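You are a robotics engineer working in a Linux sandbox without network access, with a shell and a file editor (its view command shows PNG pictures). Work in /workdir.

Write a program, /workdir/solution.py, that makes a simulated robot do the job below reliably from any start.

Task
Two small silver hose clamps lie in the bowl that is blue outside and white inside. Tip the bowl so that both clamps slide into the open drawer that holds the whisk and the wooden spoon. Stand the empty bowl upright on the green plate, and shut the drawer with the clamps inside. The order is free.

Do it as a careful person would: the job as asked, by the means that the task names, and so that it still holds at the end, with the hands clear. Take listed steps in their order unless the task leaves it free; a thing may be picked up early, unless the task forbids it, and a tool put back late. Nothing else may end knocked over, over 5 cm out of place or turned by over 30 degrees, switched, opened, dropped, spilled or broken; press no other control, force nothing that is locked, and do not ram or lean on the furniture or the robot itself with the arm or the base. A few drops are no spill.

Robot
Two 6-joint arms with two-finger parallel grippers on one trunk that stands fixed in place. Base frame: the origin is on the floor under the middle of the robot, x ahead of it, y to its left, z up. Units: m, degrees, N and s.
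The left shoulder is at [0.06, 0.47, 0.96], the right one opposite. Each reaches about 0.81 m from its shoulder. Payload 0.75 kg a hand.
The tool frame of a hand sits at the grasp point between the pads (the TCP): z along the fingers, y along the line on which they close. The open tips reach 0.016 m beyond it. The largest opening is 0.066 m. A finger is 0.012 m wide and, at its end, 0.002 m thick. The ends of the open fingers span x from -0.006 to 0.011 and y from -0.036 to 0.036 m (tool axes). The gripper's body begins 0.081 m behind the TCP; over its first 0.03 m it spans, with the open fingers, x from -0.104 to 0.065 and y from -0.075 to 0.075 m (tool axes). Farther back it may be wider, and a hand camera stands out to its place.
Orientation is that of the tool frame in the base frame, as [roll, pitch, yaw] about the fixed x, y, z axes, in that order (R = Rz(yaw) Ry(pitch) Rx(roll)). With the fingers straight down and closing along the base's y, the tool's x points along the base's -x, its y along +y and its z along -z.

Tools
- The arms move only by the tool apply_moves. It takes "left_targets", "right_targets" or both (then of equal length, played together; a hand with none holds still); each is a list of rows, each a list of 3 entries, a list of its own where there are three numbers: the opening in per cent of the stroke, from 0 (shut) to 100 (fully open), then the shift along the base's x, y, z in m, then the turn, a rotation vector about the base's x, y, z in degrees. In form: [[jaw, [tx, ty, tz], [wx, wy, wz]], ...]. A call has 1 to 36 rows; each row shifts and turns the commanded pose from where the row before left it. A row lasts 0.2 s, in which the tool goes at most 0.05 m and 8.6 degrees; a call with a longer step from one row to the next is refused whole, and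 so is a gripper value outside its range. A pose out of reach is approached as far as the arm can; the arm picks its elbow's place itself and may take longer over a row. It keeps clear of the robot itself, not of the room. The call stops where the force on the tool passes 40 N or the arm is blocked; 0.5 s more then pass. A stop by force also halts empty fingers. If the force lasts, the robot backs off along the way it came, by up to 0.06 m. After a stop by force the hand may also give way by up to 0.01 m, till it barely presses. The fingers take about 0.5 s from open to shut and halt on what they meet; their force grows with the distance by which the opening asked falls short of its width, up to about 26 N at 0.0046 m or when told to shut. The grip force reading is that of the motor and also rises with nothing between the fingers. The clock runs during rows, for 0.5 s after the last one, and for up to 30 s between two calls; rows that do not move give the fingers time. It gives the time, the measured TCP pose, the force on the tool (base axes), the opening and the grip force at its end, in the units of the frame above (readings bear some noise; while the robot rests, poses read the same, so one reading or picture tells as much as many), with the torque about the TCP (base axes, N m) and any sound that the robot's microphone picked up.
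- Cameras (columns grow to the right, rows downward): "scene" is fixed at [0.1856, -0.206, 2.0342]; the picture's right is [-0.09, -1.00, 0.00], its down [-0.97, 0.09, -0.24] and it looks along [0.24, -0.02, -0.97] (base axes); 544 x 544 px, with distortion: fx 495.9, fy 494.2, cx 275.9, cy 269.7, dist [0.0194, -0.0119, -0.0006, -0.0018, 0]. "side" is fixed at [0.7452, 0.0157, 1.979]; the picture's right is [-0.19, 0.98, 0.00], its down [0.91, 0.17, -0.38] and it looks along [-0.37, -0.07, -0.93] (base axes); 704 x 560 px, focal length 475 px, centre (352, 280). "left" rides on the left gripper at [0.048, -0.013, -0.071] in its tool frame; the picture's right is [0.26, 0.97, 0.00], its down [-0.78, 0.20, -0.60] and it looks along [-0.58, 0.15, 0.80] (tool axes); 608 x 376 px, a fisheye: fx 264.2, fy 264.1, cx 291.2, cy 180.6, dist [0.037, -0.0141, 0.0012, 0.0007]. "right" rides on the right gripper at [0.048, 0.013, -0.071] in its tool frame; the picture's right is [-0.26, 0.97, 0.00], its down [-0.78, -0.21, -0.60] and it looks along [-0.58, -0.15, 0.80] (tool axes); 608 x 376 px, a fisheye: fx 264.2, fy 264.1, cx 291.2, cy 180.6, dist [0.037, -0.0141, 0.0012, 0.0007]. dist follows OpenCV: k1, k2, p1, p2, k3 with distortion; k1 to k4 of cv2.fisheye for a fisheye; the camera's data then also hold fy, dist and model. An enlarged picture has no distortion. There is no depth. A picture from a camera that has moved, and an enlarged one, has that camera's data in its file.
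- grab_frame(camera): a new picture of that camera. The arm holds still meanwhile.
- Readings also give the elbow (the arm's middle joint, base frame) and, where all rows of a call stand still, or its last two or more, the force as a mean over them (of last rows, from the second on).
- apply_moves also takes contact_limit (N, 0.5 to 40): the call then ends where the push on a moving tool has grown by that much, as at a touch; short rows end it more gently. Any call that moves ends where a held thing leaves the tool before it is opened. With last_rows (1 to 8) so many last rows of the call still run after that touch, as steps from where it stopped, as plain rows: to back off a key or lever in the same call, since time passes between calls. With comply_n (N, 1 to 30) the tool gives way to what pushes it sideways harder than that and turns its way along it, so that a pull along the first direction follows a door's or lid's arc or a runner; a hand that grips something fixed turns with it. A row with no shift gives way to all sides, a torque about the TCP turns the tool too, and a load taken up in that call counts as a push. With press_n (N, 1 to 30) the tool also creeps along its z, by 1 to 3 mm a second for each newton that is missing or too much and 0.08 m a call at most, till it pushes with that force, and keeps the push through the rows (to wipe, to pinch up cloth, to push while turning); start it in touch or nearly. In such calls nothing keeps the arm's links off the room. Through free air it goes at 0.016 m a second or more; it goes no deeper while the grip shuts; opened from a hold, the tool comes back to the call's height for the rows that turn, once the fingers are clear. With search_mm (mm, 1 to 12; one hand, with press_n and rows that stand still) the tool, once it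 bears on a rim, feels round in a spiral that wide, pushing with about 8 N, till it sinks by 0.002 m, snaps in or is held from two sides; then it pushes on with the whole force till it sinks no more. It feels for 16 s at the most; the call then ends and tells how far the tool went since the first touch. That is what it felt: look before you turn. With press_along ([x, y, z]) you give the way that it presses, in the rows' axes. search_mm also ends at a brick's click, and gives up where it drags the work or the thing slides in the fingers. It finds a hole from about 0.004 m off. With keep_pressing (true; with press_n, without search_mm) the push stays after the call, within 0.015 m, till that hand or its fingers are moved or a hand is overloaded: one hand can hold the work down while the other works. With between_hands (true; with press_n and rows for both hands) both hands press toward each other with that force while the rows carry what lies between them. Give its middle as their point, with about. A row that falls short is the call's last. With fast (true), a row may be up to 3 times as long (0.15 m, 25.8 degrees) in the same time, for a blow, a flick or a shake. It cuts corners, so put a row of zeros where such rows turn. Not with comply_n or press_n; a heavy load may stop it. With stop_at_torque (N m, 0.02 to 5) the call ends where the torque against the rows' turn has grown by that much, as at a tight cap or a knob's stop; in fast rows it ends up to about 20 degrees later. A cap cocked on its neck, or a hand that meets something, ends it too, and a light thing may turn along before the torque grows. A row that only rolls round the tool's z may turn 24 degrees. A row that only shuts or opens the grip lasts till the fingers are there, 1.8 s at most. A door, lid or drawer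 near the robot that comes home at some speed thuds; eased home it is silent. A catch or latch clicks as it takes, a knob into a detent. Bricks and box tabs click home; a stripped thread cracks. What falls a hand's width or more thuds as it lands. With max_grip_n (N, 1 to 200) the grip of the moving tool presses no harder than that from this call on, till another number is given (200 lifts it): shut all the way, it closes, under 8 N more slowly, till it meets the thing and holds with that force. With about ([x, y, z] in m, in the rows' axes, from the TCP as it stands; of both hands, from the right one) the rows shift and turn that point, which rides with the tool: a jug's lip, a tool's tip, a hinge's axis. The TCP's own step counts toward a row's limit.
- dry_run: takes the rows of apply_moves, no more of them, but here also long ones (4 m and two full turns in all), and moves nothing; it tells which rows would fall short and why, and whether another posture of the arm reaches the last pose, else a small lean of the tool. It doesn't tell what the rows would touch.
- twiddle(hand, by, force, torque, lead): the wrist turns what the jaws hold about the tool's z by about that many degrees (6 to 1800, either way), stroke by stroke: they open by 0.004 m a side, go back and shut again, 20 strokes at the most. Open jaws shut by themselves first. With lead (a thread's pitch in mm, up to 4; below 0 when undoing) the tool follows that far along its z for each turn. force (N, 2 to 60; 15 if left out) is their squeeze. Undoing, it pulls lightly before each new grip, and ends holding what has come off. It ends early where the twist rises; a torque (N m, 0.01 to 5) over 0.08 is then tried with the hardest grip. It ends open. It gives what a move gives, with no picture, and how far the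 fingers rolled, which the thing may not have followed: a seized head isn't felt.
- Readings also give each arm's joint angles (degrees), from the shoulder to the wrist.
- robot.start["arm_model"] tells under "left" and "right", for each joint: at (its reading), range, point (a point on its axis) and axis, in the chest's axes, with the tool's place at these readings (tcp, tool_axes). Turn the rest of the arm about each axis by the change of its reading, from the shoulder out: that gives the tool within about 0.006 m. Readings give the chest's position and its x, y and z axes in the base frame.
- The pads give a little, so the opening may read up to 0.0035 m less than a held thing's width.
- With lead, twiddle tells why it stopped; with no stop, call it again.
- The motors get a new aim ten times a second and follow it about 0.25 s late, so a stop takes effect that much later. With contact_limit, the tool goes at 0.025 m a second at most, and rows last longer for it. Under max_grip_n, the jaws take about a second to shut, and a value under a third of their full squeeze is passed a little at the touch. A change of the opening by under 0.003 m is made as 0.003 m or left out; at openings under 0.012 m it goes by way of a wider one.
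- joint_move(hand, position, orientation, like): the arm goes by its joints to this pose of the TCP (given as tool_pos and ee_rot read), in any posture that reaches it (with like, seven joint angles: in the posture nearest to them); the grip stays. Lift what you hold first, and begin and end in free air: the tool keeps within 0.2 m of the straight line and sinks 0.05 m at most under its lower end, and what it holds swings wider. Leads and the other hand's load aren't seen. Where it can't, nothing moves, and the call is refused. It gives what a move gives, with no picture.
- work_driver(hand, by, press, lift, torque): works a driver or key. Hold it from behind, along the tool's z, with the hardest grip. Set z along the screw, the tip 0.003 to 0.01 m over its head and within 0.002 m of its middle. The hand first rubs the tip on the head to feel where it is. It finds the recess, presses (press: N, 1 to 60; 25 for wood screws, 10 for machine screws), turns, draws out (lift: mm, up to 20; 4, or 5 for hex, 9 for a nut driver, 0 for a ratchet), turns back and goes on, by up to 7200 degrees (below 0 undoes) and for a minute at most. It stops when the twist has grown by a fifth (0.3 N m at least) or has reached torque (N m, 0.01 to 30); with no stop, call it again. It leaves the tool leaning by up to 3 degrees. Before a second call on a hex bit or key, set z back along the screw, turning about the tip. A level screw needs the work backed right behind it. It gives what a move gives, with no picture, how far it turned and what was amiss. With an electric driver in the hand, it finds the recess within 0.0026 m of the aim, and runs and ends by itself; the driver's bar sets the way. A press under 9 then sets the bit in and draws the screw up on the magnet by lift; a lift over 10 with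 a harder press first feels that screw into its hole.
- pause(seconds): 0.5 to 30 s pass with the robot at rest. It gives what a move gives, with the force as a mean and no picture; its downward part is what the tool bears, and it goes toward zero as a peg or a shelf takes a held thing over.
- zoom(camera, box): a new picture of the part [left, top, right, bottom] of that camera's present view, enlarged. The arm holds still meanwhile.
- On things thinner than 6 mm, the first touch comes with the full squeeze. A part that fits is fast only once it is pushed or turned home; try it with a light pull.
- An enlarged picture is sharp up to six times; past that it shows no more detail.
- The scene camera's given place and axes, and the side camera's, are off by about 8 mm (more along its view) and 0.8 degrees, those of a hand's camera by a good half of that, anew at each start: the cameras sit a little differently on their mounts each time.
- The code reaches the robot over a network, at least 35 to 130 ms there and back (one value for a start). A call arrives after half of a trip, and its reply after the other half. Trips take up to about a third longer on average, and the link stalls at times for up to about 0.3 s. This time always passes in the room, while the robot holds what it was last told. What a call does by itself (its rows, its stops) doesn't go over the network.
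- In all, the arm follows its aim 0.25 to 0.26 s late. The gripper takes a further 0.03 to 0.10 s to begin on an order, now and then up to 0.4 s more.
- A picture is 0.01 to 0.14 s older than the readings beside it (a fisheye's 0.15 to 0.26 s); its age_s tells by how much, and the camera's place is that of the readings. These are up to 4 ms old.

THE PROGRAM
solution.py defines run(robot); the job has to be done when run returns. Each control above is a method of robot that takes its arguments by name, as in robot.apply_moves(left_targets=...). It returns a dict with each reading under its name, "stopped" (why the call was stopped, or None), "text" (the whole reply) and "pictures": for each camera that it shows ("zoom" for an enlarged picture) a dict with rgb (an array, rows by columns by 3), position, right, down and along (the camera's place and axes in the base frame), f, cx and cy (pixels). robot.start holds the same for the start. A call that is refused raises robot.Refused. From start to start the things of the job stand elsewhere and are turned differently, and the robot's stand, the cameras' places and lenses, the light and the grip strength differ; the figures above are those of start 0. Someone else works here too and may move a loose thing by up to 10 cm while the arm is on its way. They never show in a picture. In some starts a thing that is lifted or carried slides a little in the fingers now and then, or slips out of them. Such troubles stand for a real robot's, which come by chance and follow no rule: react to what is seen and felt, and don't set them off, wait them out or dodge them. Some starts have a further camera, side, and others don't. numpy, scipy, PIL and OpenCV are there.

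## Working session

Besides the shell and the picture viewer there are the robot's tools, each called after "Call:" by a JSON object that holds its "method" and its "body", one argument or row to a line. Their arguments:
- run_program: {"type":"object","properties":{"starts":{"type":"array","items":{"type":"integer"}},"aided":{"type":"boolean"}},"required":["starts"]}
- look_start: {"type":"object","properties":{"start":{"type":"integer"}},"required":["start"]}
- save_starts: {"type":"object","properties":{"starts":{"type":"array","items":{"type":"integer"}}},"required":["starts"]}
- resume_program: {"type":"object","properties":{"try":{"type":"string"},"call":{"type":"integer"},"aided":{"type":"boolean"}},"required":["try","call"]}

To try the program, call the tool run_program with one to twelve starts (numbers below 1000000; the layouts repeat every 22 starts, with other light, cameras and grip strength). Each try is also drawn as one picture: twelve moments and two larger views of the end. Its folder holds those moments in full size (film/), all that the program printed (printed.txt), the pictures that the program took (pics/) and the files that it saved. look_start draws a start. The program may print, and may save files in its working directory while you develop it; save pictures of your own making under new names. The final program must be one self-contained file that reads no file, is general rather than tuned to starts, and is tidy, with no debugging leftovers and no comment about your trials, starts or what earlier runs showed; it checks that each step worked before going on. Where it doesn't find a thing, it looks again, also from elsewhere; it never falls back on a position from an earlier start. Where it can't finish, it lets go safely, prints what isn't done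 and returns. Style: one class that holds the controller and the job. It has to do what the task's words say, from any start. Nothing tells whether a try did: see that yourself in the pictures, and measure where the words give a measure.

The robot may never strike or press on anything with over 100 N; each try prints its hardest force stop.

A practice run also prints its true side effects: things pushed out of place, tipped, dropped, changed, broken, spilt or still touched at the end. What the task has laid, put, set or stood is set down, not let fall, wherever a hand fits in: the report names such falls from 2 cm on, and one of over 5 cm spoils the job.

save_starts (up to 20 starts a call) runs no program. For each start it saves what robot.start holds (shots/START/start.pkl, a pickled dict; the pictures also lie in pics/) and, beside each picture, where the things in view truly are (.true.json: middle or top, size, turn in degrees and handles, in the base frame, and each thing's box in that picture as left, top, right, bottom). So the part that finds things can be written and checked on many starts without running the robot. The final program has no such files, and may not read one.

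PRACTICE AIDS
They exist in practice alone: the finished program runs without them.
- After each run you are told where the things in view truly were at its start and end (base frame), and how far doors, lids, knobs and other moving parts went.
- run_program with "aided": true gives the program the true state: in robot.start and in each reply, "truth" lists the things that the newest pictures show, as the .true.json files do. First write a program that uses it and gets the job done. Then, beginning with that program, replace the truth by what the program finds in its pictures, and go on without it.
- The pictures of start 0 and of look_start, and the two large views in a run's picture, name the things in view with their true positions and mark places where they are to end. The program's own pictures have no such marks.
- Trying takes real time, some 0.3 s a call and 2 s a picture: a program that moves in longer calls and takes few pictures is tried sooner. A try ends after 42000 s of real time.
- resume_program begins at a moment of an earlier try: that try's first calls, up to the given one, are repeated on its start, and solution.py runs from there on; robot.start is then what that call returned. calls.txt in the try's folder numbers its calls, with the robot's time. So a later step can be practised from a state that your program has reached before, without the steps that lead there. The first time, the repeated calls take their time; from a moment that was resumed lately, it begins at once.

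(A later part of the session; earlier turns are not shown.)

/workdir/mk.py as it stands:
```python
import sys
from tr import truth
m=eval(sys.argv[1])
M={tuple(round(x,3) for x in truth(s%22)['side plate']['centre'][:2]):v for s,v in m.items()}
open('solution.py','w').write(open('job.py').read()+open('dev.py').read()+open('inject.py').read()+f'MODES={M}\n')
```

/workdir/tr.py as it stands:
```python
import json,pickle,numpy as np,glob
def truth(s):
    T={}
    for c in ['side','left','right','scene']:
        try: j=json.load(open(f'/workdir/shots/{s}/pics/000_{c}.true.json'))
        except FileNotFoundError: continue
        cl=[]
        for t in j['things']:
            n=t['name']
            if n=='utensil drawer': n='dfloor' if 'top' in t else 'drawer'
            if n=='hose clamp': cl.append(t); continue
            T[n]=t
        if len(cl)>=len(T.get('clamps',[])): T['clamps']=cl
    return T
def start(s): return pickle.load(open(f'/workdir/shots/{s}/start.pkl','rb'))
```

```bash
cd /workdir && wc job.py dev.py inject.py mk.py && cat job.py
```

```text
  671  3555 28924 job.py
   34   236  2001 dev.py
   57   359  2660 inject.py
    5    18   261 mk.py
  767  4168 33846 total
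"""Tip the clamps from the blue bowl into the open drawer, stand the bowl on the green plate
and shut the drawer.

A pose is a pair (position, axes) of the tool; a bowl's place is the middle of its rim. All is
written for the right arm: with the left one, poses and cameras are mirrored on the way in and out.
"""
import cv2
import numpy as np
from scipy.spatial.transform import Rotation

UP = np.array([0.0, 0.0, 1.0])

SHOULDER = np.array([0.06, -0.47, 0.96])
UPPER_ARM, FOREARM, HAND = 0.3058, 0.3, 0.2
REACH = 0.53  # of the wrist; on a straighter arm, joint friction reads as a large force

WORKTOP = 0.914
BOWL_RADIUS, BOWL_HEIGHT = 0.074, 0.068
PLATE_RADIUS, PLATE_HEIGHT, PLATE_FLOOR = 0.099, 0.019, 0.006
FRONT_WIDTH, FRONT_THICK = 0.48, 0.02
FRONT_TOP, DRAWER_FLOOR = -0.084, -0.21  # from the worktop

GRIP_POINT = np.array([-0.066, 0.0, -0.024])  # from the rim's middle, x away from the hand
WALL_SLOPE = 29  # of the bowl's wall there, in degrees from upright
HOVER = 0.075  # of the carried bowl
STAND_OFF = 0.055  # of the fingertips from the drawer's face, as they come down
ATTEMPTS = 6

POUR, STAND, SHUT = "clamps into the drawer", "bowl onto the plate", "drawer shut"


# Geometry of the arm and the bowl

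def unit(vector):
    return vector / np.linalg.norm(vector)


def rotation(axis, degrees):
    return Rotation.from_rotvec(np.radians(degrees) * np.asarray(axis)).as_matrix()


def turn_between(start, end):
    """The rotation vector, in degrees, that takes one set of axes to another."""
    return np.degrees(Rotation.from_matrix(end @ start.T).as_rotvec())


def angle_about(axis, start, end):
    return np.degrees(np.arctan2(np.cross(start, end) @ axis, start @ end))


def tool_axes(fingers, closing):
    z = unit(fingers)
    y = unit(closing - z * (closing @ z))
    return np.c_[np.cross(y, z), y, z]


def level_distance(a, b):
    return np.linalg.norm((a - b)[:2])


def azimuth(point):
    return angle_about(UP, np.eye(3)[0], (point - SHOULDER) * [1, 1, 0])


def shifted(pose, shift):
    return pose[0] + shift, pose[1]


def wrist(pose):
    """The middle of the wrist, from the shoulder."""
    return pose[0] - HAND * pose[1][:, 2] - SHOULDER


def within_reach(pose):
    """The pose, drawn level towards the shoulder as far as the wrist needs."""
    x, y, z = wrist(pose)
    excess = np.hypot(x, y) - np.sqrt(max(REACH ** 2 - z ** 2, 0.04))
    return shifted(pose, -max(excess, 0) * unit(np.array([x, y, 0])))


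def forearm(heading, radius, height):
    """The forearm's direction and the elbow's axis for a place of the wrist, elbow up."""
    span = np.hypot(radius, height)
    dip = np.arccos(min((FOREARM ** 2 + span ** 2 - UPPER_ARM ** 2) / (2 * FOREARM * span), 1))
    slope = np.arctan2(height, radius) - dip
    axes = rotation(UP, heading)
    return axes @ [np.cos(slope), 0, np.sin(slope)], axes[:, 1]


def posture_of(pose):
    """The wrist's heading, radius and height, and the angles of its three joints."""
    x, y, z = wrist(pose)
    place = np.degrees(np.arctan2(y, x)), np.hypot(x, y), z
    along, elbow = forearm(*place)
    closing, fingers = pose[1][:, 1], pose[1][:, 2]
    hinge = unit(np.cross(along, fingers))
    return np.r_[place, angle_about(along, elbow, hinge), angle_about(hinge, along, fingers),
                 angle_about(fingers, hinge, closing)]


def pose_of(posture):
    heading, radius, height, roll, bend, spin = posture
    along, elbow = forearm(heading, radius, height)
    hinge = rotation(along, roll) @ elbow
    fingers = rotation(hinge, bend) @ along
    point = SHOULDER + rotation(UP, heading) @ [radius, 0, height] + HAND * fingers
    return point, tool_axes(fingers, rotation(fingers, spin) @ hinge)


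def overhead(heading):
    """A pose high over everything, fingers down."""
    return SHOULDER + rotation(UP, heading) @ [0.25, 0, 0.19], np.diag([-1.0, 1.0, -1.0])


def bowl_axes(yaw, tilt):
    return rotation(UP, yaw) @ rotation([0, 1, 0], tilt)


def grip_axes(yaw=0, tilt=0):
    """The tool's axes with the bowl's wall between the fingers."""
    return bowl_axes(yaw, tilt) @ tool_axes(rotation([0, 1, 0], -WALL_SLOPE) @ -UP, np.eye(3)[0])


def grip_on(bowl):
    """The grip on the near wall of a standing bowl, and the backward tilt a far one needs."""
    yaw = azimuth(bowl)
    for tilt in range(0, -27, -2):
        pose = bowl + rotation(UP, yaw) @ GRIP_POINT, grip_axes(yaw, tilt)
        if np.linalg.norm(wrist(pose)) < REACH:
            break
    return pose, tilt


def hover_over(bowl):
    return within_reach(shifted(grip_on(bowl)[0], HOVER * UP))


# Finding things in pictures

def project(pic, points):
    """The pixels of points in the base frame, and which of them the picture shows."""
    q = (points - pic["position"]) @ np.array([pic["right"], pic["down"], pic["along"]]).T
    x, y, z = np.moveaxis(q, -1, 0)
    r = np.hypot(x, y) + 1e-9
    angle = np.arctan2(r, z)
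    k = pic.get("dist")
    if pic.get("model") == "fisheye":
        gain = angle * np.polyval([*k[::-1], 1], angle ** 2) / r
        x, y = x * gain, y * gain
    else:
        x, y = x / np.maximum(z, 1e-3), y / np.maximum(z, 1e-3)
        if k is not None:
            r2 = np.minimum(x * x + y * y, 1.5)
            gain = np.polyval([k[4], k[1], k[0], 1], r2)
            x, y = (x * gain + 2 * k[2] * x * y + k[3] * (r2 + 2 * x * x),
                    y * gain + 2 * k[3] * x * y + k[2] * (r2 + 2 * y * y))
    pixels = np.stack([x * pic["f"] + pic["cx"], y * pic.get("fy", pic["f"]) + pic["cy"]], -1)
    size = np.array(pic["rgb"].shape[1::-1])
    return pixels, np.all((pixels > 1) & (pixels < size - 2), -1) & (angle < 1.08)


def balanced(pic):
    """The picture's colours, scaled so that its bright parts are (1, 1, 1)."""
    rgb = pic["rgb"].astype(np.float32)
    level = rgb.min(2)
    low, high = np.percentile(level, [80, 97])
    return rgb / np.maximum(np.median(rgb[(level >= low) & (level <= high)], axis=0), 30)


def top_view(pic, centre, half, step, axes=np.eye(3)):
    """The picture on a flat grid round a point: colours, which cells are seen, their places."""
    a, b = (np.arange(-h, h + step / 2, step) for h in np.broadcast_to(half, 2))
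    grid = centre + a[:, None, None] * axes[:, 0] + b[None, :, None] * axes[:, 1]
    pixels, seen = project(pic, grid)
    return cv2.remap(balanced(pic), pixels.astype(np.float32), None, cv2.INTER_LINEAR), seen, grid


def blur(image, sigma):
    return cv2.GaussianBlur(image.astype(np.float32), (0, 0), sigma)


def morph(image, operation, size):
    disc = cv2.getStructuringElement(cv2.MORPH_ELLIPSE, (size, size))
    return cv2.morphologyEx(image.astype(np.float32), operation, disc)


def blueness(rgb):
    return (rgb[..., 2] - rgb[..., 0]) / (rgb.sum(-1) + 0.15)


def greenness(rgb):
    return (rgb[..., 1] - np.maximum(rgb[..., 0], rgb[..., 2])) / (rgb.sum(-1) + 0.15)


def outline(mask, usable, grid, sigma):
    """The level places of a mask's border cells, and their unit normals into the mask."""
    border = mask & (morph(mask, cv2.MORPH_ERODE, 3) == 0) & usable
    normals = np.stack(np.gradient(blur(mask, sigma)), -1)[border]
    return grid[border][:, :2], normals / (np.linalg.norm(normals, axis=1, keepdims=True) + 1e-9)


def fit_circle(points, inward, radius, slack, least_arc):
    """The middle of the circle that most points lie on, if so many degrees of it are seen."""
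    if len(points) < 20:
        return None
    votes = (points + radius * inward)[::len(points) // 1000 + 1]
    near = np.linalg.norm(votes[:, None] - votes, axis=2) < 0.012
    centre = votes[near[near.sum(1).argmax()]].mean(0)
    for limit in slack * np.array([4, 3, 2, 1.5, 1, 1]):
        distance = np.linalg.norm(centre - points, axis=1) + 1e-9
        ray = (centre - points) / distance[:, None]
        on = (np.abs(distance - radius) < limit) & (np.sum(ray * inward, 1) > 0.9)
        if on.sum() < 20:
            return None
        centre = centre - np.linalg.lstsq(ray[on], distance[on] - radius, rcond=0.02)[0]
    sectors = np.histogram(np.arctan2(ray[on, 1], ray[on, 0]), 36, (-np.pi, np.pi))[0]
    return centre if 10 * np.sum(sectors >= 3) >= least_arc else None


def find_edge(pic):
    """The worktop's front edge: a point on it, and axes into the worktop, along it and up."""
    rgb, seen, grid = top_view(pic, np.array([0.5, 0, WORKTOP]), (0.7, 1.1), 0.004)
    white = morph((blur(rgb.min(-1), 1) > 0.7) & seen, cv2.MORPH_OPEN, 7) > 0
    points, normals = outline(white, blur(seen, 3) > 0.99, grid, 3)
    best = np.zeros(len(points), bool)
    for angle in np.radians(np.arange(-90, 90, 0.5)):
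        way = np.array([np.cos(angle), np.sin(angle)])
        facing, offset = normals @ way > 0.95, points @ way
        counts, steps = np.histogram(offset[facing], 80, (0.1, 0.9))
        on = facing & (np.abs(offset - steps[np.convolve(counts, [1, 1]).argmax()]) < 0.01)
        if on.sum() > best.sum():
            best = on
    if best.sum() < 100:
        return None
    middle = points[best].mean(0)
    way = np.linalg.svd(points[best] - middle, full_matrices=False)[2][1]
    inward = np.r_[way * np.sign(way @ middle), 0]
    return np.r_[middle, WORKTOP], np.c_[inward, np.cross(UP, inward), UP]


def find_front(pic, edge, axes):
    """The middle of the top outer edge of an open drawer's front: a blue bar with wood behind."""
    step = 0.002
    centre = edge + axes @ [-0.26, -edge @ axes[:, 1], FRONT_TOP]
    rgb, seen, grid = top_view(pic, centre, (0.22, 1.0), step, axes)
    tint = blur(blueness(rgb), 1)
    blue = np.clip(tint / 0.08, 0, 1) * seen
    wood = np.clip((-tint - 0.02) / 0.03, 0, 1) * (rgb[..., 0] > 0.25) * seen
    before = np.mean([np.roll(blue, n, 0) for n in range(1, 8)], 0)
    behind = np.mean([np.roll(wood, -n, 0) for n in range(1, 20)], 0)
    width = int(FRONT_WIDTH / step)
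    score = cv2.blur(before * behind, (width - 40, 1), borderType=cv2.BORDER_CONSTANT)
    score[:8] = score[-20:] = 0
    row, column = np.unravel_index(score.argmax(), score.shape)
    if score[row, column] < 0.6:
        return None
    strip = np.roll(tint, 7 - row, 0)[:7].mean(0)
    strip = np.clip(strip / np.median(strip[max(column - 80, 0):column + 80]), 0, 1)
    bar = np.convolve(np.where(seen[row], strip, 0.8), np.ones(width), "same")
    bar[np.abs(np.arange(len(bar)) - column) > 70] = 0
    return grid[row, bar.argmax()] - FRONT_THICK * axes[:, 0]


def find_plate(pic, near=(0.6, 0.0), half=(0.5, 1.0)):
    """The place of a bowl that stands in the middle of the green plate."""
    rgb, seen, grid = top_view(pic, np.r_[near[:2], WORKTOP + PLATE_HEIGHT], half, 0.002)
    tint = blur(greenness(rgb), 0.7)
    hidden = ~seen | ((tint < 0.04) & ((rgb.max(-1) < 0.2) | (blueness(rgb) > 0.08)))
    points, normals = outline((tint > 0.1) & seen, blur(hidden, 1.5) < 0.1, grid, 3)
    centre = fit_circle(points, normals, PLATE_RADIUS, 0.004, 60)
    return None if centre is None else np.r_[centre, WORKTOP + PLATE_FLOOR + BOWL_HEIGHT]


def guess_bowls(pic):
    """The likeliest places of a faint blue ring of the bowl's size, the best first."""
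    step = 0.002
    rgb, seen, grid = top_view(pic, np.array([0.6, 0, WORKTOP + BOWL_HEIGHT]), (0.5, 1.0), step)
    tint = blur(blueness(rgb), 0.7)
    line = np.clip(tint - blur(tint, 4), -0.015, 0.015) * seen
    ring = np.exp(-((np.hypot(*np.mgrid[-45:46, -45:46]) * step - BOWL_RADIUS) / 0.003) ** 2)
    score = cv2.filter2D(line, -1, ring / ring.sum()) * (blur(rgb.min(-1), 15) > 0.4)
    peaks = (score == cv2.dilate(score, np.ones((41, 41)))) & (score > 0.001)
    return grid[peaks][np.argsort(-score[peaks])[:4]]


def find_bowl(pic, near, least_arc):
    """The bowl's place within 5 cm of a guess, from where its white inside meets the blue."""
    rgb, seen, grid = top_view(pic, near, BOWL_RADIUS + 0.06, 0.0007)
    tint = morph(blur(blueness(rgb), 1), cv2.MORPH_TOPHAT, 31)
    usable = (blur(seen, 3) > 0.99) & (morph(rgb.min(-1), cv2.MORPH_DILATE, 7) > 0.4)
    points, normals = outline(tint < 0.04, usable, grid, 1.2)
    centre = fit_circle(points, normals, BOWL_RADIUS, 0.002, least_arc)
    if centre is None or level_distance(centre, near[:2]) > 0.05:
        return None
    return np.r_[centre, near[2]]


def marks_in_bowl(pic, rim, axes):
    """The area, in square metres, of small dark shapes on the bowl's white bottom."""
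    step, radius = 0.0005, 0.03
    rgb, seen, grid = top_view(pic, rim - 0.05 * axes[:, 2], 0.06, step, axes)
    grey = blur(rgb.mean(-1), 1)
    ground = morph(grey, cv2.MORPH_CLOSE, 21)
    finger_or_rim = (ground < 0.3) | (blur(blueness(rgb), 2) > 0.08) | ~seen
    bottom = np.linalg.norm(grid - grid.mean((0, 1)), axis=-1) < radius
    free = bottom & (morph(finger_or_rim, cv2.MORPH_DILATE, 21) == 0)
    return np.sum(free & (grey < 0.75 * ground)) * step ** 2


def changed_area(before, after, centre, half, axes):
    """The area, in square metres, over which a level patch differs between two pictures."""
    step = 0.002
    old, new = (blur(top_view(pic, centre, half, step, axes)[0], 1) for pic in (before, after))
    change = new - old
    return np.sum(np.abs(change - blur(change, 15)).max(-1) > 0.1) * step ** 2


class BowlJob:
    """The controller of one arm, and the job. A check that fails raises RuntimeError."""

    def __init__(self, robot):
        self.robot = robot
        self.state = robot.start
        self.cameras = [name for name in ("scene", "side") if name in robot.start["pictures"]]
        self.use_arm("right")
        self.todo = [POUR, STAND, SHUT]
        self.origin = self.axes = None  # the drawer's frame, on the worktop's edge over its middle
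        self.opening = None  # how far the drawer's face stands out from that edge
        self.first_views = {}
        self.rest = None  # where the bowl last stood
        self.poured = self.clicked = False

    # Moving

    def use_arm(self, arm):
        self.arm = arm
        self.mirror = np.diag([1.0, 1.0 if arm == "right" else -1.0, 1.0])
        self.aim = self.pose()
        self.jaw = 100

    def read(self, name):
        return self.state[f"{self.arm}_{name}"]

    def pose(self):
        axes = Rotation.from_euler("xyz", self.read("ee_rot"), degrees=True).as_matrix()
        return self.mirror @ self.read("tool_pos"), self.mirror @ axes @ self.mirror

    def lag(self):
        """How far the tool is from where it was told to be."""
        return self.pose()[0] - self.aim[0]

    def move(self, *poses, step=0.03, turn=7):
        """Go straight from pose to pose, by at most this step and turn in a row."""
        rows = []
        for start, end in zip((self.aim, *poses), poses):
            shift = self.mirror @ (end[0] - start[0])
            spin = turn_between(*(self.mirror @ pose[1] @ self.mirror for pose in (start, end)))
            count = 1 + int(max(np.linalg.norm(shift) / step, np.linalg.norm(spin) / turn))
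            rows += [[self.jaw, (shift / count).tolist(), (spin / count).tolist()]] * count
        for first in range(0, len(rows), 36):
            self.state = self.robot.apply_moves(**{f"{self.arm}_targets": rows[first:first + 36]})
            self.clicked |= "click" in self.state["text"]
            if self.state["stopped"] or "out of reach" in self.state["text"]:
                self.aim = self.pose()
                raise RuntimeError(f"the arm stopped: {self.state['stopped'] or 'out of reach'}")
        self.aim = poses[-1]
        if np.linalg.norm(self.lag()) > 0.08:
            raise RuntimeError("the arm is held back")

    def transit(self, pose):
        """Go through free air by way of the joints, which keeps the wrist inside its range."""
        start, end = posture_of(self.aim), posture_of(pose)
        count = 2 + int(np.max(np.abs(end - start) * [1.3, 230, 230, 1, 1, 1]) / 5)
        self.move(*map(pose_of, np.linspace(start, end, count)[1:]), step=0.04, turn=8)

    def settle(self, pose):
        """Make up for the soft joints, so that the tool comes to rest on the pose."""
        for _ in range(2):
            miss = pose[0] - self.pose()[0]
            if np.linalg.norm(miss) > 0.005:
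                self.move(shifted(self.aim, np.clip(miss, -0.01, 0.01)), step=0.005)

    def set_jaw(self, jaw):
        self.jaw = jaw
        self.move(self.aim)

    def holds(self):
        return self.jaw == 0 and self.read("finger_gap") > 0.002

    def holds_firmly(self):
        """Whether the bowl's wall lies deep and flat between the fingers."""
        return 0.005 < self.read("finger_gap") < 0.015 and self.read("gripper_force") > 10

    def let_go(self):
        """Stand the bowl back if it is held, and take the hand out of the cameras' way."""
        if self.holds():
            self.carry_to(self.rest)
            self.set_down(self.rest)
        if self.aim[0][2] < WORKTOP + 0.15:
            self.jaw = 55
            self.move(within_reach(shifted(self.aim, -0.08 * self.aim[1][:, 2])), step=0.015)
            self.move(within_reach(shifted(self.aim, (WORKTOP + 0.17 - self.aim[0][2]) * UP)))
        self.jaw = 100
        if np.linalg.norm(self.aim[0] - overhead(-50)[0]) > 0.01:
            self.transit(overhead(-50))

    # Looking

    def mirrored(self, pic):
        return {**pic, **{key: self.mirror @ pic[key]
                          for key in ("position", "right", "down", "along")}}

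    def picture(self, camera):
        return self.mirrored(self.robot.grab_frame(camera=camera)["pictures"][camera])

    def bowl_close_up(self, camera, pic, near):
        """The bowl's place by an enlarged picture of where it is thought to be."""
        pixel, seen = project(pic, near)
        if not seen:
            return None
        half = 0.13 * pic["f"] / np.linalg.norm(near - pic["position"])
        box = np.clip([pixel - half, pixel + half], 0, pic["rgb"].shape[1::-1])
        reply = self.robot.zoom(camera=camera, box=box.astype(int).ravel().tolist())
        return find_bowl(self.mirrored(reply["pictures"]["zoom"]), near, 90)

    def views(self):
        """Cameras to look with: the fixed ones, these with the arm aside, then the hand's."""
        yield from self.cameras
        self.let_go()
        yield from self.cameras
        for heading in (-15, 20, 55):
            self.transit(overhead(heading))
            yield self.arm

    def seek(self, name, finder):
        for camera in self.views():
            found = finder(camera, self.picture(camera))
            if found is not None:
                return found
        raise RuntimeError(f"the {name} is not to be seen")

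    def bowl_in(self, camera, pic, *hints):
        places = (self.bowl_close_up(camera, pic, near) for near in (*hints, *guess_bowls(pic)))
        return next((place for place in places if place is not None), None)

    def plate_in(self, camera, pic):
        return find_plate(pic)

    def drawer_in(self, camera, pic):
        edge = find_edge(pic)
        front = edge and find_front(pic, *edge)
        if front is None:
            return None
        point, axes = edge
        opening = (point - front) @ axes[:, 0]
        return front + axes @ [opening, 0, -FRONT_TOP], axes, opening

    def held_bowl(self):
        """The place and the axes of the bowl in the hand."""
        point, tool = self.pose()
        axes = tool @ grip_axes().T
        return point - axes @ GRIP_POINT, axes

    def plate_below(self, plate):
        """Where the plate lies now, measured from the held bowl so that camera errors cancel."""
        held = self.held_bowl()[0]
        for camera in self.cameras:
            pic = self.picture(camera)
            seen, bowl = find_plate(pic, plate, 0.3), self.bowl_close_up(camera, pic, held)
            if seen is not None and bowl is not None:
                return seen + held - bowl
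        seen = find_plate(self.picture(self.arm), plate, 0.3)
        return plate if seen is None else seen

    def bowl_offset_in(self, camera, pic):
        """How far the bowl stands from the plate's middle."""
        plate = find_plate(pic)
        bowl = None if plate is None else self.bowl_in(camera, pic, plate)
        return None if bowl is None else level_distance(bowl, plate)

    def clamps_show_in_bowl(self):
        return marks_in_bowl(self.picture(self.arm), *self.held_bowl()) > 4e-5

    def clamps_show_in_drawer(self):
        centre = self.origin + self.axes @ [-self.opening / 2, 0, DRAWER_FLOOR]
        half = self.opening / 2, FRONT_WIDTH / 2 - 0.04
        return any(changed_area(pic, self.picture(camera), centre, half, self.axes) > 3e-4
                   for camera, pic in self.first_views.items())

    # The bowl

    def take_bowl(self, plate):
        """Close in on the bowl under the hand's camera, grip its wall and lift it."""
        bowl = self.seek("bowl", self.bowl_in)
        if level_distance(bowl, plate) < PLATE_RADIUS:
            bowl[2] = plate[2]
        above = rotation(UP, azimuth(bowl)) @ [-0.07, 0, 0.115]
        self.transit(within_reach(shifted(grip_on(bowl)[0], above)))
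        bowl = self.bowl_ahead(bowl, 0.05)
        grip = grip_on(bowl)[0]
        self.move(within_reach(shifted(grip, -0.08 * grip[1][:, 2])))
        self.rest = self.bowl_ahead(bowl, 0.025)

        grip = grip_on(self.rest)[0]
        self.jaw = 80
        self.move(shifted(grip, -0.05 * grip[1][:, 2]), grip, step=0.015)
        self.settle(grip)
        self.set_jaw(0)
        if not self.holds():
            raise RuntimeError("the fingers missed the bowl")
        self.move(hover_over(self.rest), step=0.012)
        if not self.holds_firmly():
            raise RuntimeError("the bowl slipped as it was lifted")

    def bowl_ahead(self, bowl, slack):
        seen = find_bowl(self.picture(self.arm), bowl, 50)
        if seen is None or level_distance(seen, bowl) > slack:
            raise RuntimeError("the bowl is no longer where it was seen")
        return seen

    def route(self, place, steepest):
        """The poses from over a place to the end of the pour: first the swing, then the tipping.

        The swing turns the bowl to face back towards the shoulder. Tipping it then keeps the
        wrist near, and the lip low over the drawer's middle.
        """
        lip = self.origin + self.axes @ [0.01 - self.opening / 2, 0.02, 0]
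        yaw = azimuth(lip) + 153
        tipping = []
        for tilt in range(50, steepest + 1, 5):
            height = np.interp(tilt, [50, 80, 100, 125], [-0.034, -0.084, -0.084, -0.044])
            point = lip + height * UP + bowl_axes(yaw, tilt) @ (GRIP_POINT - [BOWL_RADIUS, 0, 0])
            tipping.append(within_reach((point, grip_axes(yaw, tilt))))
        start, end = wrist(hover_over(place)), wrist(tipping[0])
        first_yaw, first_tilt = azimuth(place), grip_on(place)[1]
        swing = []
        for k in np.linspace(0, 1, 30, endpoint=False):
            tilt = first_tilt * (1 - k) + 50 * k ** 3
            axes = grip_axes(first_yaw + k * (yaw - first_yaw), tilt)
            point = SHOULDER + start + (end - start) * [k, k, k ** 3]
            swing.append((point + HAND * axes[:, 2], axes))
        return swing, tipping

    def pour(self):
        """Swing the bowl over the drawer and tip it, farther if it has been tipped before."""
        swing, tipping = self.route(self.rest, 135 if self.poured else 125)
        self.move(*swing, *tipping[:4])
        if not self.holds():
            raise RuntimeError("the bowl slipped out")
        self.poured = True
        self.move(*tipping[4:], turn=3)

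    def carry_to(self, place):
        """Bring the bowl upright over a place, back along the route from wherever it is."""
        swing, tipping = self.route(place, 135)
        poses = swing + tipping
        nearest = np.argmin([np.linalg.norm(p[0] - self.aim[0])
                             + 0.005 * np.linalg.norm(turn_between(p[1], self.aim[1]))
                             for p in poses])
        sag = np.interp(range(len(poses)), [0, len(swing)], [0, 0.035])
        self.move(*(shifted(poses[i], sag[i] * UP) for i in range(nearest, -1, -1)))
        if not self.holds():
            raise RuntimeError("the bowl slipped out")

    def set_down(self, place):
        """Lower the bowl until the hand no longer follows, which is the touch, and release it."""
        grip = grip_on(place)[0]
        self.move(shifted(grip, 0.03 * UP), step=0.01)
        free = self.lag()
        self.move(shifted(grip, 0.005 * UP - free), step=0.005)
        while self.lag()[2] - free[2] < 0.007:
            if self.pose()[0][2] < grip[0][2] - 0.035:
                raise RuntimeError("nothing bears the bowl")
            self.move(shifted(self.aim, -0.004 * UP))
        self.rest = place
        self.set_jaw(55)

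    def tip_and_stand_bowl(self):
        plate = self.seek("green plate", self.plate_in)
        self.take_bowl(plate)
        if not self.poured or self.clamps_show_in_bowl():
            self.pour()
        self.carry_to(plate)
        if self.clamps_show_in_bowl():
            raise RuntimeError("a clamp is still in the bowl")
        for _ in range(4):
            plate = self.plate_below(plate)
            if level_distance(plate, self.held_bowl()[0]) < 0.008:
                break
            self.move(hover_over(plate), step=0.015)
        self.set_down(plate)
        self.let_go()
        offset = self.seek("bowl on the plate", self.bowl_offset_in)
        if offset > 0.025:
            raise RuntimeError(f"the bowl stands {offset:.3f} m off the plate's middle")
        self.todo.remove(STAND)

    # The drawer

    def push_pose(self, depth, lift=0.0):
        """The fingertips at the drawer's face beside its handle, so far in from the edge.

        The hand starts leaning over the drawer, clear of the robot's stand, and ends nearly
        level, to fit under the worktop. It leans sideways where the wrist needs that.
        """
        inward, along = self.axes[:, 0], self.axes[:, 1]
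        tip = self.origin + self.axes @ [depth, -0.11, FRONT_TOP - 0.034 + lift]
        pitch = np.radians(np.interp(depth, [-self.opening - STAND_OFF, -0.05], [-15, 68]))
        for lean in np.radians(np.arange(60)):
            fingers = inward * np.sin(pitch) - UP * np.cos(pitch) + along * np.tan(lean)
            pose = tip - 0.016 * unit(fingers), tool_axes(fingers, -along)
            if np.linalg.norm(wrist(pose)) < REACH:
                break
        return pose

    def shut_drawer(self):
        """Push the drawer in with the shut fingers, and ease it home until its catch clicks."""
        start, inward = -self.opening - STAND_OFF, self.axes[:, 0]
        self.transit(self.push_pose(start, 0.2))
        self.jaw, self.clicked = 0, False
        self.move(self.push_pose(start, 0.08), self.push_pose(start), step=0.02)
        self.move(*map(self.push_pose, np.arange(start, -0.04, 0.012)))
        for depth in np.arange(-0.04, 0.12, 0.01):
            if self.clicked or self.lag() @ inward < -0.045:
                break
            self.move(self.push_pose(depth), step=0.006)
        if not self.clicked and (self.pose()[0] - self.origin) @ inward < -0.035:
            raise RuntimeError("the drawer sticks")
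        self.let_go()
        for camera in self.cameras:
            front = find_front(self.picture(camera), self.origin, self.axes)
            if front is not None and abs((front - self.origin) @ self.axes[:, 1]) < 0.1:
                raise RuntimeError("the drawer is still open")
        self.todo.remove(SHUT)

    # The job

    def survey(self):
        self.origin, self.axes, self.opening = self.seek("open drawer", self.drawer_in)
        self.let_go()
        self.first_views = {camera: self.picture(camera) for camera in self.cameras}

    def persist(self, step):
        """Do a step from a clear start, and again if one of its checks fails."""
        for _ in range(ATTEMPTS):
            try:
                self.let_go()
                return step()
            except (RuntimeError, self.robot.Refused) as trouble:
                print(f"Trouble: {trouble}.")
        self.let_go()
        raise RuntimeError(f"no success in {ATTEMPTS} attempts")

    def run(self):
        try:
            if self.seek("bowl", self.bowl_in)[1] > 0:
                self.use_arm("left")
            self.persist(self.survey)
            self.persist(self.tip_and_stand_bowl)
            if self.clamps_show_in_drawer():
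                self.todo.remove(POUR)
            else:
                print("The bowl is empty, but the clamps do not show in the drawer's open part.")
            self.persist(self.shut_drawer)
        except (RuntimeError, self.robot.Refused) as trouble:
            print(f"Stopped: {trouble}.")
        print(f"Not done, or not confirmed: {', '.join(self.todo)}." if self.todo else "Done.")


def run(robot):
    BowlJob(robot).run()
```

```bash
cd /workdir && cat dev.py inject.py mk.py chk.py && ls runs | tail -20
```

```text
# ---- development only
import inspect, traceback
np.set_printoptions(precision=3, suppress=True, linewidth=200)
class Spy:
    def __init__(s, robot):
        s.r = robot; s.start = robot.start; s.Refused = robot.Refused; s.f = open('log.txt', 'w'); s.n = 0; s.maxf = 0
    def log(s, *a):
        print(*a, file=s.f, flush=True)
    def who(s):
        return '/'.join(f.function for f in inspect.stack()[2:6][::-1] if f.function not in ('move', 'persist', 'run', 'picture'))
    def grab_frame(s, **k):
        s.n += 1; s.log(s.n, s.who(), k['camera']); return s.r.grab_frame(**k)
    def zoom(s, **k):
        s.n += 1; s.log(s.n, 'zoom', k); return s.r.zoom(**k)
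    def apply_moves(s, **k):
        s.n += 1; L = s.r.apply_moves(**k); j = s.job; j.state = L
        ex = [l for l in L['text'].split('\n') if 'reach' in l or not l.startswith(('left', 'right', 'chest', 'clock'))]
        F = np.array(j.read('wrist_force')); s.maxf = max(s.maxf, np.linalg.norm(F))
        s.log(s.n, s.who(), L['clock'], j.aim[0], 'lag', (j.lag() * 1000).round().astype(int), 'D%.3f' % np.linalg.norm(wrist(j.pose())), np.round(j.read('joint angles')).astype(int)[[0, 1, 3, 4, 5, 6]], 'F', F.round().astype(int), 'gap', j.read('finger_gap'), j.read('gripper_force'), L['stopped'] or '', ex or '')
        if 'truth' in L: s.log('        ', [(t['name'][:4], *t['centre'], t.get('tilt', t.get('now'))) for t in L['truth'] if t['name'] in ('cereal bowl', 'hose clamp', 'utensil drawer') and 'centre' in t])
        return L
def run(robot):
    spy = Spy(robot); job = spy.job = BowlJob(spy); g = globals()
    def wrap(n):
        f = g[n]
        def w(*a, **k):
            r = f(*a, **k); spy.log('    ', n, r if n != 'guess_bowls' else r[:, :2].round(2).tolist()); return r
        g[n] = w
    if 'wrapped' not in g:
        for n in ('find_bowl', 'find_plate', 'find_front', 'marks_in_bowl', 'changed_area', 'guess_bowls'): wrap(n)
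    job.run()
    print('t', job.state['clock'], 'maxF', round(spy.maxf))

# ---- fault injection, development only
_run = run
def key(robot):
    t = [t for t in robot.start['truth'] if t['name'] == 'side plate']
    return round(t[0]['centre'][0], 3), round(t[0]['centre'][1], 3)
def run(robot):
    mode = MODES[key(robot)]; print('mode', mode)
    B = BowlJob; saved = dict(B.__dict__)
    def patch(name):
        def d(f):
            old = getattr(B, name); setattr(B, name, lambda s, *a, **k: f(s, old, *a, **k))
        return d
    n = [0]
    def once():
        n[0] += 1; return n[0] == 1
    if isinstance(mode, tuple):      # first stand the bowl somewhere else
        @patch('survey')
        def _(s, old):
            old(s); s.take_bowl(s.seek('p', s.plate_in)); to = s.rest + [*mode, 0]
            s.move(hover_over(to), step=.015); s.set_down(to); s.let_go()
            print('stood at', to, 'grip tilt', grip_on(to)[1], [(t['centre'], t['tilt']) for t in s.state['truth'] if t['name'] == 'cereal bowl'])
    if mode == 'drop':               # the fingers open for a moment during the lift
        @patch('move')
        def _(s, old, *p, **k):
            if k.get('step') == .012 and once():
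                old(s, shifted(s.aim, .06 * UP), step=.012); s.set_jaw(60); s.jaw = 0
            old(s, *p, **k)
    if mode == 'stale':              # first sightings are 9 cm off, as if the things had been moved since
        @patch('seek')
        def _(s, old, name, f):
            r = old(s, name, f)
            if s.origin is not None and name == 'bowl' and once(): return r + [.02, .088, 0]
            if name == 'green plate': return r + [-.06, -.07, 0]
            return r
    if mode == 'offplate':           # stood 3.5 cm off the first time
        @patch('set_down')
        def _(s, old, p): old(s, p + ([.025, .025, 0] if once() else [0, 0, 0]))
    if mode == 'shy':                # the first pour is too shallow
        @patch('route')
        def _(s, old, p, t): return old(s, p, 70 if t == 125 else t)
    if mode == 'stop':               # a stop in the middle of the swing
        @patch('pour')
        def _(s, old):
            if once():
                s.move(*s.route(s.rest, 125)[0][:22]); raise RuntimeError('injected stop')
            old(s)
    if mode == 'deaf':               # the click is not heard
        @patch('move')
        def _(s, old, *p, **k): old(s, *p, **k); s.clicked = False
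    if mode == 'blind':              # the fixed cameras find nothing in a search
        @patch('views')
        def _(s, old): return (c for c in old(s) if c == s.arm)
    try: _run(robot)
    finally:
        for k, v in saved.items():
            if callable(v): setattr(B, k, v)
import sys
from tr import truth
m=eval(sys.argv[1])
M={tuple(round(x,3) for x in truth(s%22)['side plate']['centre'][:2]):v for s,v in m.items()}
open('solution.py','w').write(open('job.py').read()+open('dev.py').read()+open('inject.py').read()+f'MODES={M}\n')
import sys,glob,json,re,cv2,numpy as np
from job import *
from mont import sheet
def P(f):
    p=json.load(open(f[:-4]+'.json'));p['rgb']=cv2.imread(f)[...,::-1].copy()
    for k in('position','right','down','along'):p[k]=np.array(p[k])
    return p
if __name__=='__main__':
  ims=[];L=[]
  for r in sorted(sum((glob.glob(f'runs/{a}_*') for a in sys.argv[1:]),[])):
    calls=[l.split() for l in open(r+'/calls.txt')]
    fs=sorted(glob.glob(r+'/pics/*_scene.png'))
    p0=P(fs[1]);O,A,op=BowlJob.drawer_in(None,0,p0)
    last=None
    for f in fs[::-1]:
        p=P(f);fr=find_front(p,O,A)
        if fr is not None and abs((fr-O)@A[:,1])<.1: last=p;break
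    rgb,seen,g=top_view(last,O+A@[-.17,0,-.2],(.24,.27),.0012,A)
    ims.append((np.clip(rgb,0,1)**.8*255).astype(np.uint8));L.append(r[5:])
    try: log=open(r+'/log.txt').read()
    except FileNotFoundError: continue
    g=re.findall(r'gap (\S+) (\S+)',''.join(l for l in log.splitlines(True) if re.search('pour|carry_to|take_bowl |set_down ',l)))
    print(r[5:],'gaps',[round(float(a)*1000,1) for a,b in g[2:9]],'marks',re.findall(r'marks_in_bowl (\S{1,8})',log),'chg',re.findall(r'changed_area (\S{1,7})',log),'None',len(re.findall('None',log)),'heard',re.findall(r'heard: (\w+)',log),'down',len(re.findall('set_down ',log)))
  sheet(ims,4,450,labels=L)
012_start101
012_start102
012_start103
012_start104
012_start105
012_start106
012_start107
012_start108
012_start109
012_start110
012_start111
013_start22
013_start23
013_start24
013_start25
013_start26
013_start27
013_start28
013_start29
013_start31
```

```bash
cd /workdir && grep -n "shut_drawer" runs/013_start28/log.txt | head -40 | cut -c1-260; cat tr.py
```

```text
108:55 shut_drawer/<lambda>/_ 78.8 [0.251 0.008 1.011] lag [  -1   -1 -198] D0.500 [ 63  40  80  17  58 -82] F [2 4 6] gap 0.0 19.4  
110:56 shut_drawer/<lambda>/_ 85.8 [0.252 0.01  0.811] lag [ 239 -245  -13] D0.481 [ 50  52  86 -70  76 -45] F [-10  -6   6] gap 0.0 18.9  
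112:57 shut_drawer/<lambda>/_ 86.5 [ 0.501 -0.24   0.802] lag [-7  3 -3] D0.481 [ 50  52  86 -70  76 -45] F [-12  -7   6] gap 0.0 19.0  
114:58 shut_drawer/<lambda>/_ 87.5 [ 0.503 -0.243  0.802] lag [-1 -3 -3] D0.481 [ 48  52  86 -71  76 -45] F [-10  -3   6] gap 0.0 19.0  
116:59 shut_drawer/<lambda>/_ 88.5 [ 0.511 -0.25   0.802] lag [-1 -3 -3] D0.481 [ 47  52  86 -72  75 -45] F [-4  5  4] gap 0.0 18.8  
118:60 shut_drawer/<lambda>/_ 89.5 [ 0.518 -0.257  0.802] lag [ 0 -3 -3] D0.481 [ 46  52  86 -73  74 -45] F [-2  5  4] gap 0.0 19.0  
120:61 shut_drawer/<lambda>/_ 90.5 [ 0.525 -0.264  0.802] lag [-1 -2 -3] D0.480 [ 45  52  86 -74  73 -46] F [-4  4  3] gap 0.0 18.6  
122:62 shut_drawer/<lambda>/_ 91.5 [ 0.532 -0.271  0.802] lag [-1 -2 -3] D0.480 [ 44  52  86 -75  72 -46] F [-4  4  4] gap 0.0 19.0  
124:63 shut_drawer/<lambda>/_ 92.5 [ 0.539 -0.278  0.802] lag [-1 -2 -4] D0.480 [ 43  52  86 -76  72 -46] F [-4  4  3] gap 0.0 18.8  
126:64 shut_drawer/<lambda>/_ 93.5 [ 0.546 -0.285  0.802] lag [-2 -1 -4] D0.480 [ 42  52  86 -76  71 -46] F [-4  4  3] gap 0.0 19.1  
128:65 shut_drawer/<lambda>/_ 94.5 [ 0.553 -0.292  0.802] lag [ -1 -10  -4] D0.480 [ 40  52  86 -77  70 -47] F [-9 -6  6] gap 0.0 18.7  ['heard: click']
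130:66 shut_drawer/<lambda>/_ 95.5 [ 0.56  -0.299  0.802] lag [-4 -4 -4] D0.481 [ 39  52  86 -77  70 -47] F [-23  -8  10] gap 0.0 18.4  
132:67 shut_drawer/<lambda>/_ 96.4 [ 0.567 -0.306  0.802] lag [-9  6 -4] D0.482 [ 39  52  86 -78  69 -48] F [-31  -3  11] gap 0.0 19.0  
134:68 shut_drawer/<lambda>/_ 97.8 [ 0.574 -0.313  0.802] lag [-12  18  -5] D0.484 [ 39  52  85 -78  68 -48] F [ 6  4 -4] gap 0.0 0.1 stopped in row 2 (right hand): the force on the tool passed its limit at 40 N (the readings are from after the stop); the comm
144:73 shut_drawer/<lambda>/_ 117.1 [0.251 0.008 1.011] lag [   5    2 -188] D0.505 [ 63  39  78  16  59 -79] F [3 4 5] gap 0.0 19.9  ['stops so far: 1, the hardest at 40 N']
146:74 shut_drawer/<lambda>/_ 124.1 [0.252 0.01  0.811] lag [ 249 -249    0] D0.482 [ 49  51  86 -72  77 -44] F [2 4 4] gap 0.0 20.4  ['stops so far: 1, the hardest at 40 N']
148:75 shut_drawer/<lambda>/_ 124.9 [ 0.501 -0.24   0.802] lag [ 2 -1  9] D0.481 [ 49  51  86 -72  77 -44] F [0 4 4] gap 0.0 20.4  ['stops so far: 1, the hardest at 40 N']
150:76 shut_drawer/<lambda>/_ 125.9 [ 0.503 -0.243  0.802] lag [ 7 -7  9] D0.481 [ 48  51  86 -73  76 -44] F [2 4 4] gap 0.0 19.7  ['stops so far: 1, the hardest at 40 N']
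152:77 shut_drawer/<lambda>/_ 126.9 [ 0.511 -0.25   0.802] lag [ 6 -8  7] D0.480 [ 46  51  86 -74  75 -44] F [3 6 3] gap 0.0 19.8  ['stops so far: 1, the hardest at 40 N']
154:78 shut_drawer/<lambda>/_ 127.8 [ 0.518 -0.257  0.802] lag [ 6 -9  7] D0.479 [ 45  51  86 -74  74 -44] F [-7 -5  6] gap 0.0 19.8  ['stops so far: 1, the hardest at 40 N']
156:79 shut_drawer/<lambda>/_ 128.8 [ 0.525 -0.264  0.802] lag [ 6 -8  7] D0.480 [ 44  51  86 -75  74 -45] F [-4 -2  4] gap 0.0 20.1  ['stops so far: 1, the hardest at 40 N']
158:80 shut_drawer/<lambda>/_ 129.8 [ 0.532 -0.271  0.802] lag [ 5 -9  7] D0.479 [ 43  51  87 -76  73 -45] F [-4 -2  5] gap 0.0 20.7  ['stops so far: 1, the hardest at 40 N']
160:81 shut_drawer/<lambda>/_ 130.8 [ 0.539 -0.278  0.802] lag [ 5 -9  7] D0.479 [ 42  51  87 -77  72 -45] F [-11  -8   7] gap 0.0 20.2  ['stops so far: 1, the hardest at 40 N']
162:82 shut_drawer/<lambda>/_ 131.8 [ 0.546 -0.285  0.802] lag [ 4 -9  6] D0.480 [ 40  51  86 -77  71 -45] F [-12  -8   7] gap 0.0 19.9  ['stops so far: 1, the hardest at 40 N']
164:83 shut_drawer/<lambda>/_ 132.8 [ 0.553 -0.292  0.802] lag [  4 -10   6] D0.480 [ 39  51  86 -78  70 -46] F [-16 -10   9] gap 0.0 19.8  ['stops so far: 1, the hardest at 40 N']
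166:84 shut_drawer/<lambda>/_ 133.8 [ 0.56  -0.299  0.802] lag [0 0 5] D0.482 [ 39  51  86 -78  70 -46] F [-25  -6  10] gap 0.0 20.1  ['stops so far: 1, the hardest at 40 N']
168:85 shut_drawer/<lambda>/_ 134.8 [ 0.567 -0.306  0.802] lag [-5  9  4] D0.482 [ 39  51  86 -79  69 -46] F [-31  -1  10] gap 0.0 20.0  ['stops so far: 1, the hardest at 40 N']
170:86 shut_drawer/<lambda>/_ 136.0 [ 0.574 -0.313  0.802] lag [-9 20  3] D0.484 [ 39  51  85 -79  68 -47] F [ 5  2 -1] gap 0.0 0.0 stopped in row 2 (right hand): the force on the tool passed its limit at 40 N (the readings are from after the stop); the comman
180:91 shut_drawer/<lambda>/_ 155.2 [0.251 0.008 1.011] lag [   4    1 -189] D0.504 [ 63  39  79  16  59 -79] F [2 3 6] gap 0.0 21.4  ['stops so far: 2, the hardest at 40 N']
182:92 shut_drawer/<lambda>/_ 162.3 [0.252 0.01  0.811] lag [ 249 -251   -3] D0.482 [ 49  51  86 -72  77 -44] F [-4 -5  6] gap 0.0 20.9  ['stops so far: 2, the hardest at 40 N']
184:93 shut_drawer/<lambda>/_ 163.0 [ 0.501 -0.24   0.802] lag [ 2 -3  7] D0.482 [ 49  51  86 -72  77 -44] F [-6 -6  6] gap 0.0 20.7  ['stops so far: 2, the hardest at 40 N']
186:94 shut_drawer/<lambda>/_ 164.0 [ 0.503 -0.243  0.802] lag [ 6 -8  8] D0.482 [ 48  51  86 -72  76 -44] F [-2  0  3] gap 0.0 20.8  ['stops so far: 2, the hardest at 40 N']
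188:95 shut_drawer/<lambda>/_ 165.0 [ 0.511 -0.25   0.802] lag [ 6 -7  7] D0.481 [ 47  51  86 -73  76 -44] F [-1  1  4] gap 0.0 21.5  ['stops so far: 2, the hardest at 40 N']
190:96 shut_drawer/<lambda>/_ 166.0 [ 0.518 -0.257  0.802] lag [ 6 -7  7] D0.481 [ 45  51  86 -74  75 -44] F [0 1 5] gap 0.0 21.1  ['stops so far: 2, the hardest at 40 N']
192:97 shut_drawer/<lambda>/_ 167.0 [ 0.525 -0.264  0.802] lag [ 7 -8  7] D0.481 [ 44  51  86 -75  74 -45] F [-3 -1  4] gap 0.0 21.1  ['stops so far: 2, the hardest at 40 N']
194:98 shut_drawer/<lambda>/_ 168.0 [ 0.532 -0.271  0.802] lag [ 6 -8  7] D0.481 [ 43  51  86 -76  73 -45] F [-2  0  4] gap 0.0 21.4  ['stops so far: 2, the hardest at 40 N']
196:99 shut_drawer/<lambda>/_ 169.0 [ 0.539 -0.278  0.802] lag [ 6 -8  7] D0.481 [ 42  51  86 -77  72 -45] F [-3 -2  4] gap 0.0 21.5  ['stops so far: 2, the hardest at 40 N']
198:100 shut_drawer/<lambda>/_ 170.0 [ 0.546 -0.285  0.802] lag [ 5 -8  6] D0.481 [ 41  51  86 -77  72 -45] F [-12  -7   8] gap 0.0 21.0  ['stops so far: 2, the hardest at 40 N']
200:101 shut_drawer/<lambda>/_ 170.9 [ 0.553 -0.292  0.802] lag [ 4 -9  6] D0.481 [ 39  51  86 -78  71 -46] F [-14  -9   8] gap 0.0 21.3  ['stops so far: 2, the hardest at 40 N']
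202:102 shut_drawer/<lambda>/_ 171.9 [ 0.56  -0.299  0.802] lag [-1 -1  5] D0.482 [ 39  51  86 -78  70 -46] F [-20  -3   9] gap 0.0 21.2  ['stops so far: 2, the hardest at 40 N']
import json,pickle,numpy as np,glob
def truth(s):
    T={}
    for c in ['side','left','right','scene']:
        try: j=json.load(open(f'/workdir/shots/{s}/pics/000_{c}.true.json'))
        except FileNotFoundError: continue
        cl=[]
        for t in j['things']:
            n=t['name']
            if n=='utensil drawer': n='dfloor' if 'top' in t else 'drawer'
            if n=='hose clamp': cl.append(t); continue
            T[n]=t
        if len(cl)>=len(T.get('clamps',[])): T['clamps']=cl
    return T
def start(s): return pickle.load(open(f'/workdir/shots/{s}/start.pkl','rb'))
```

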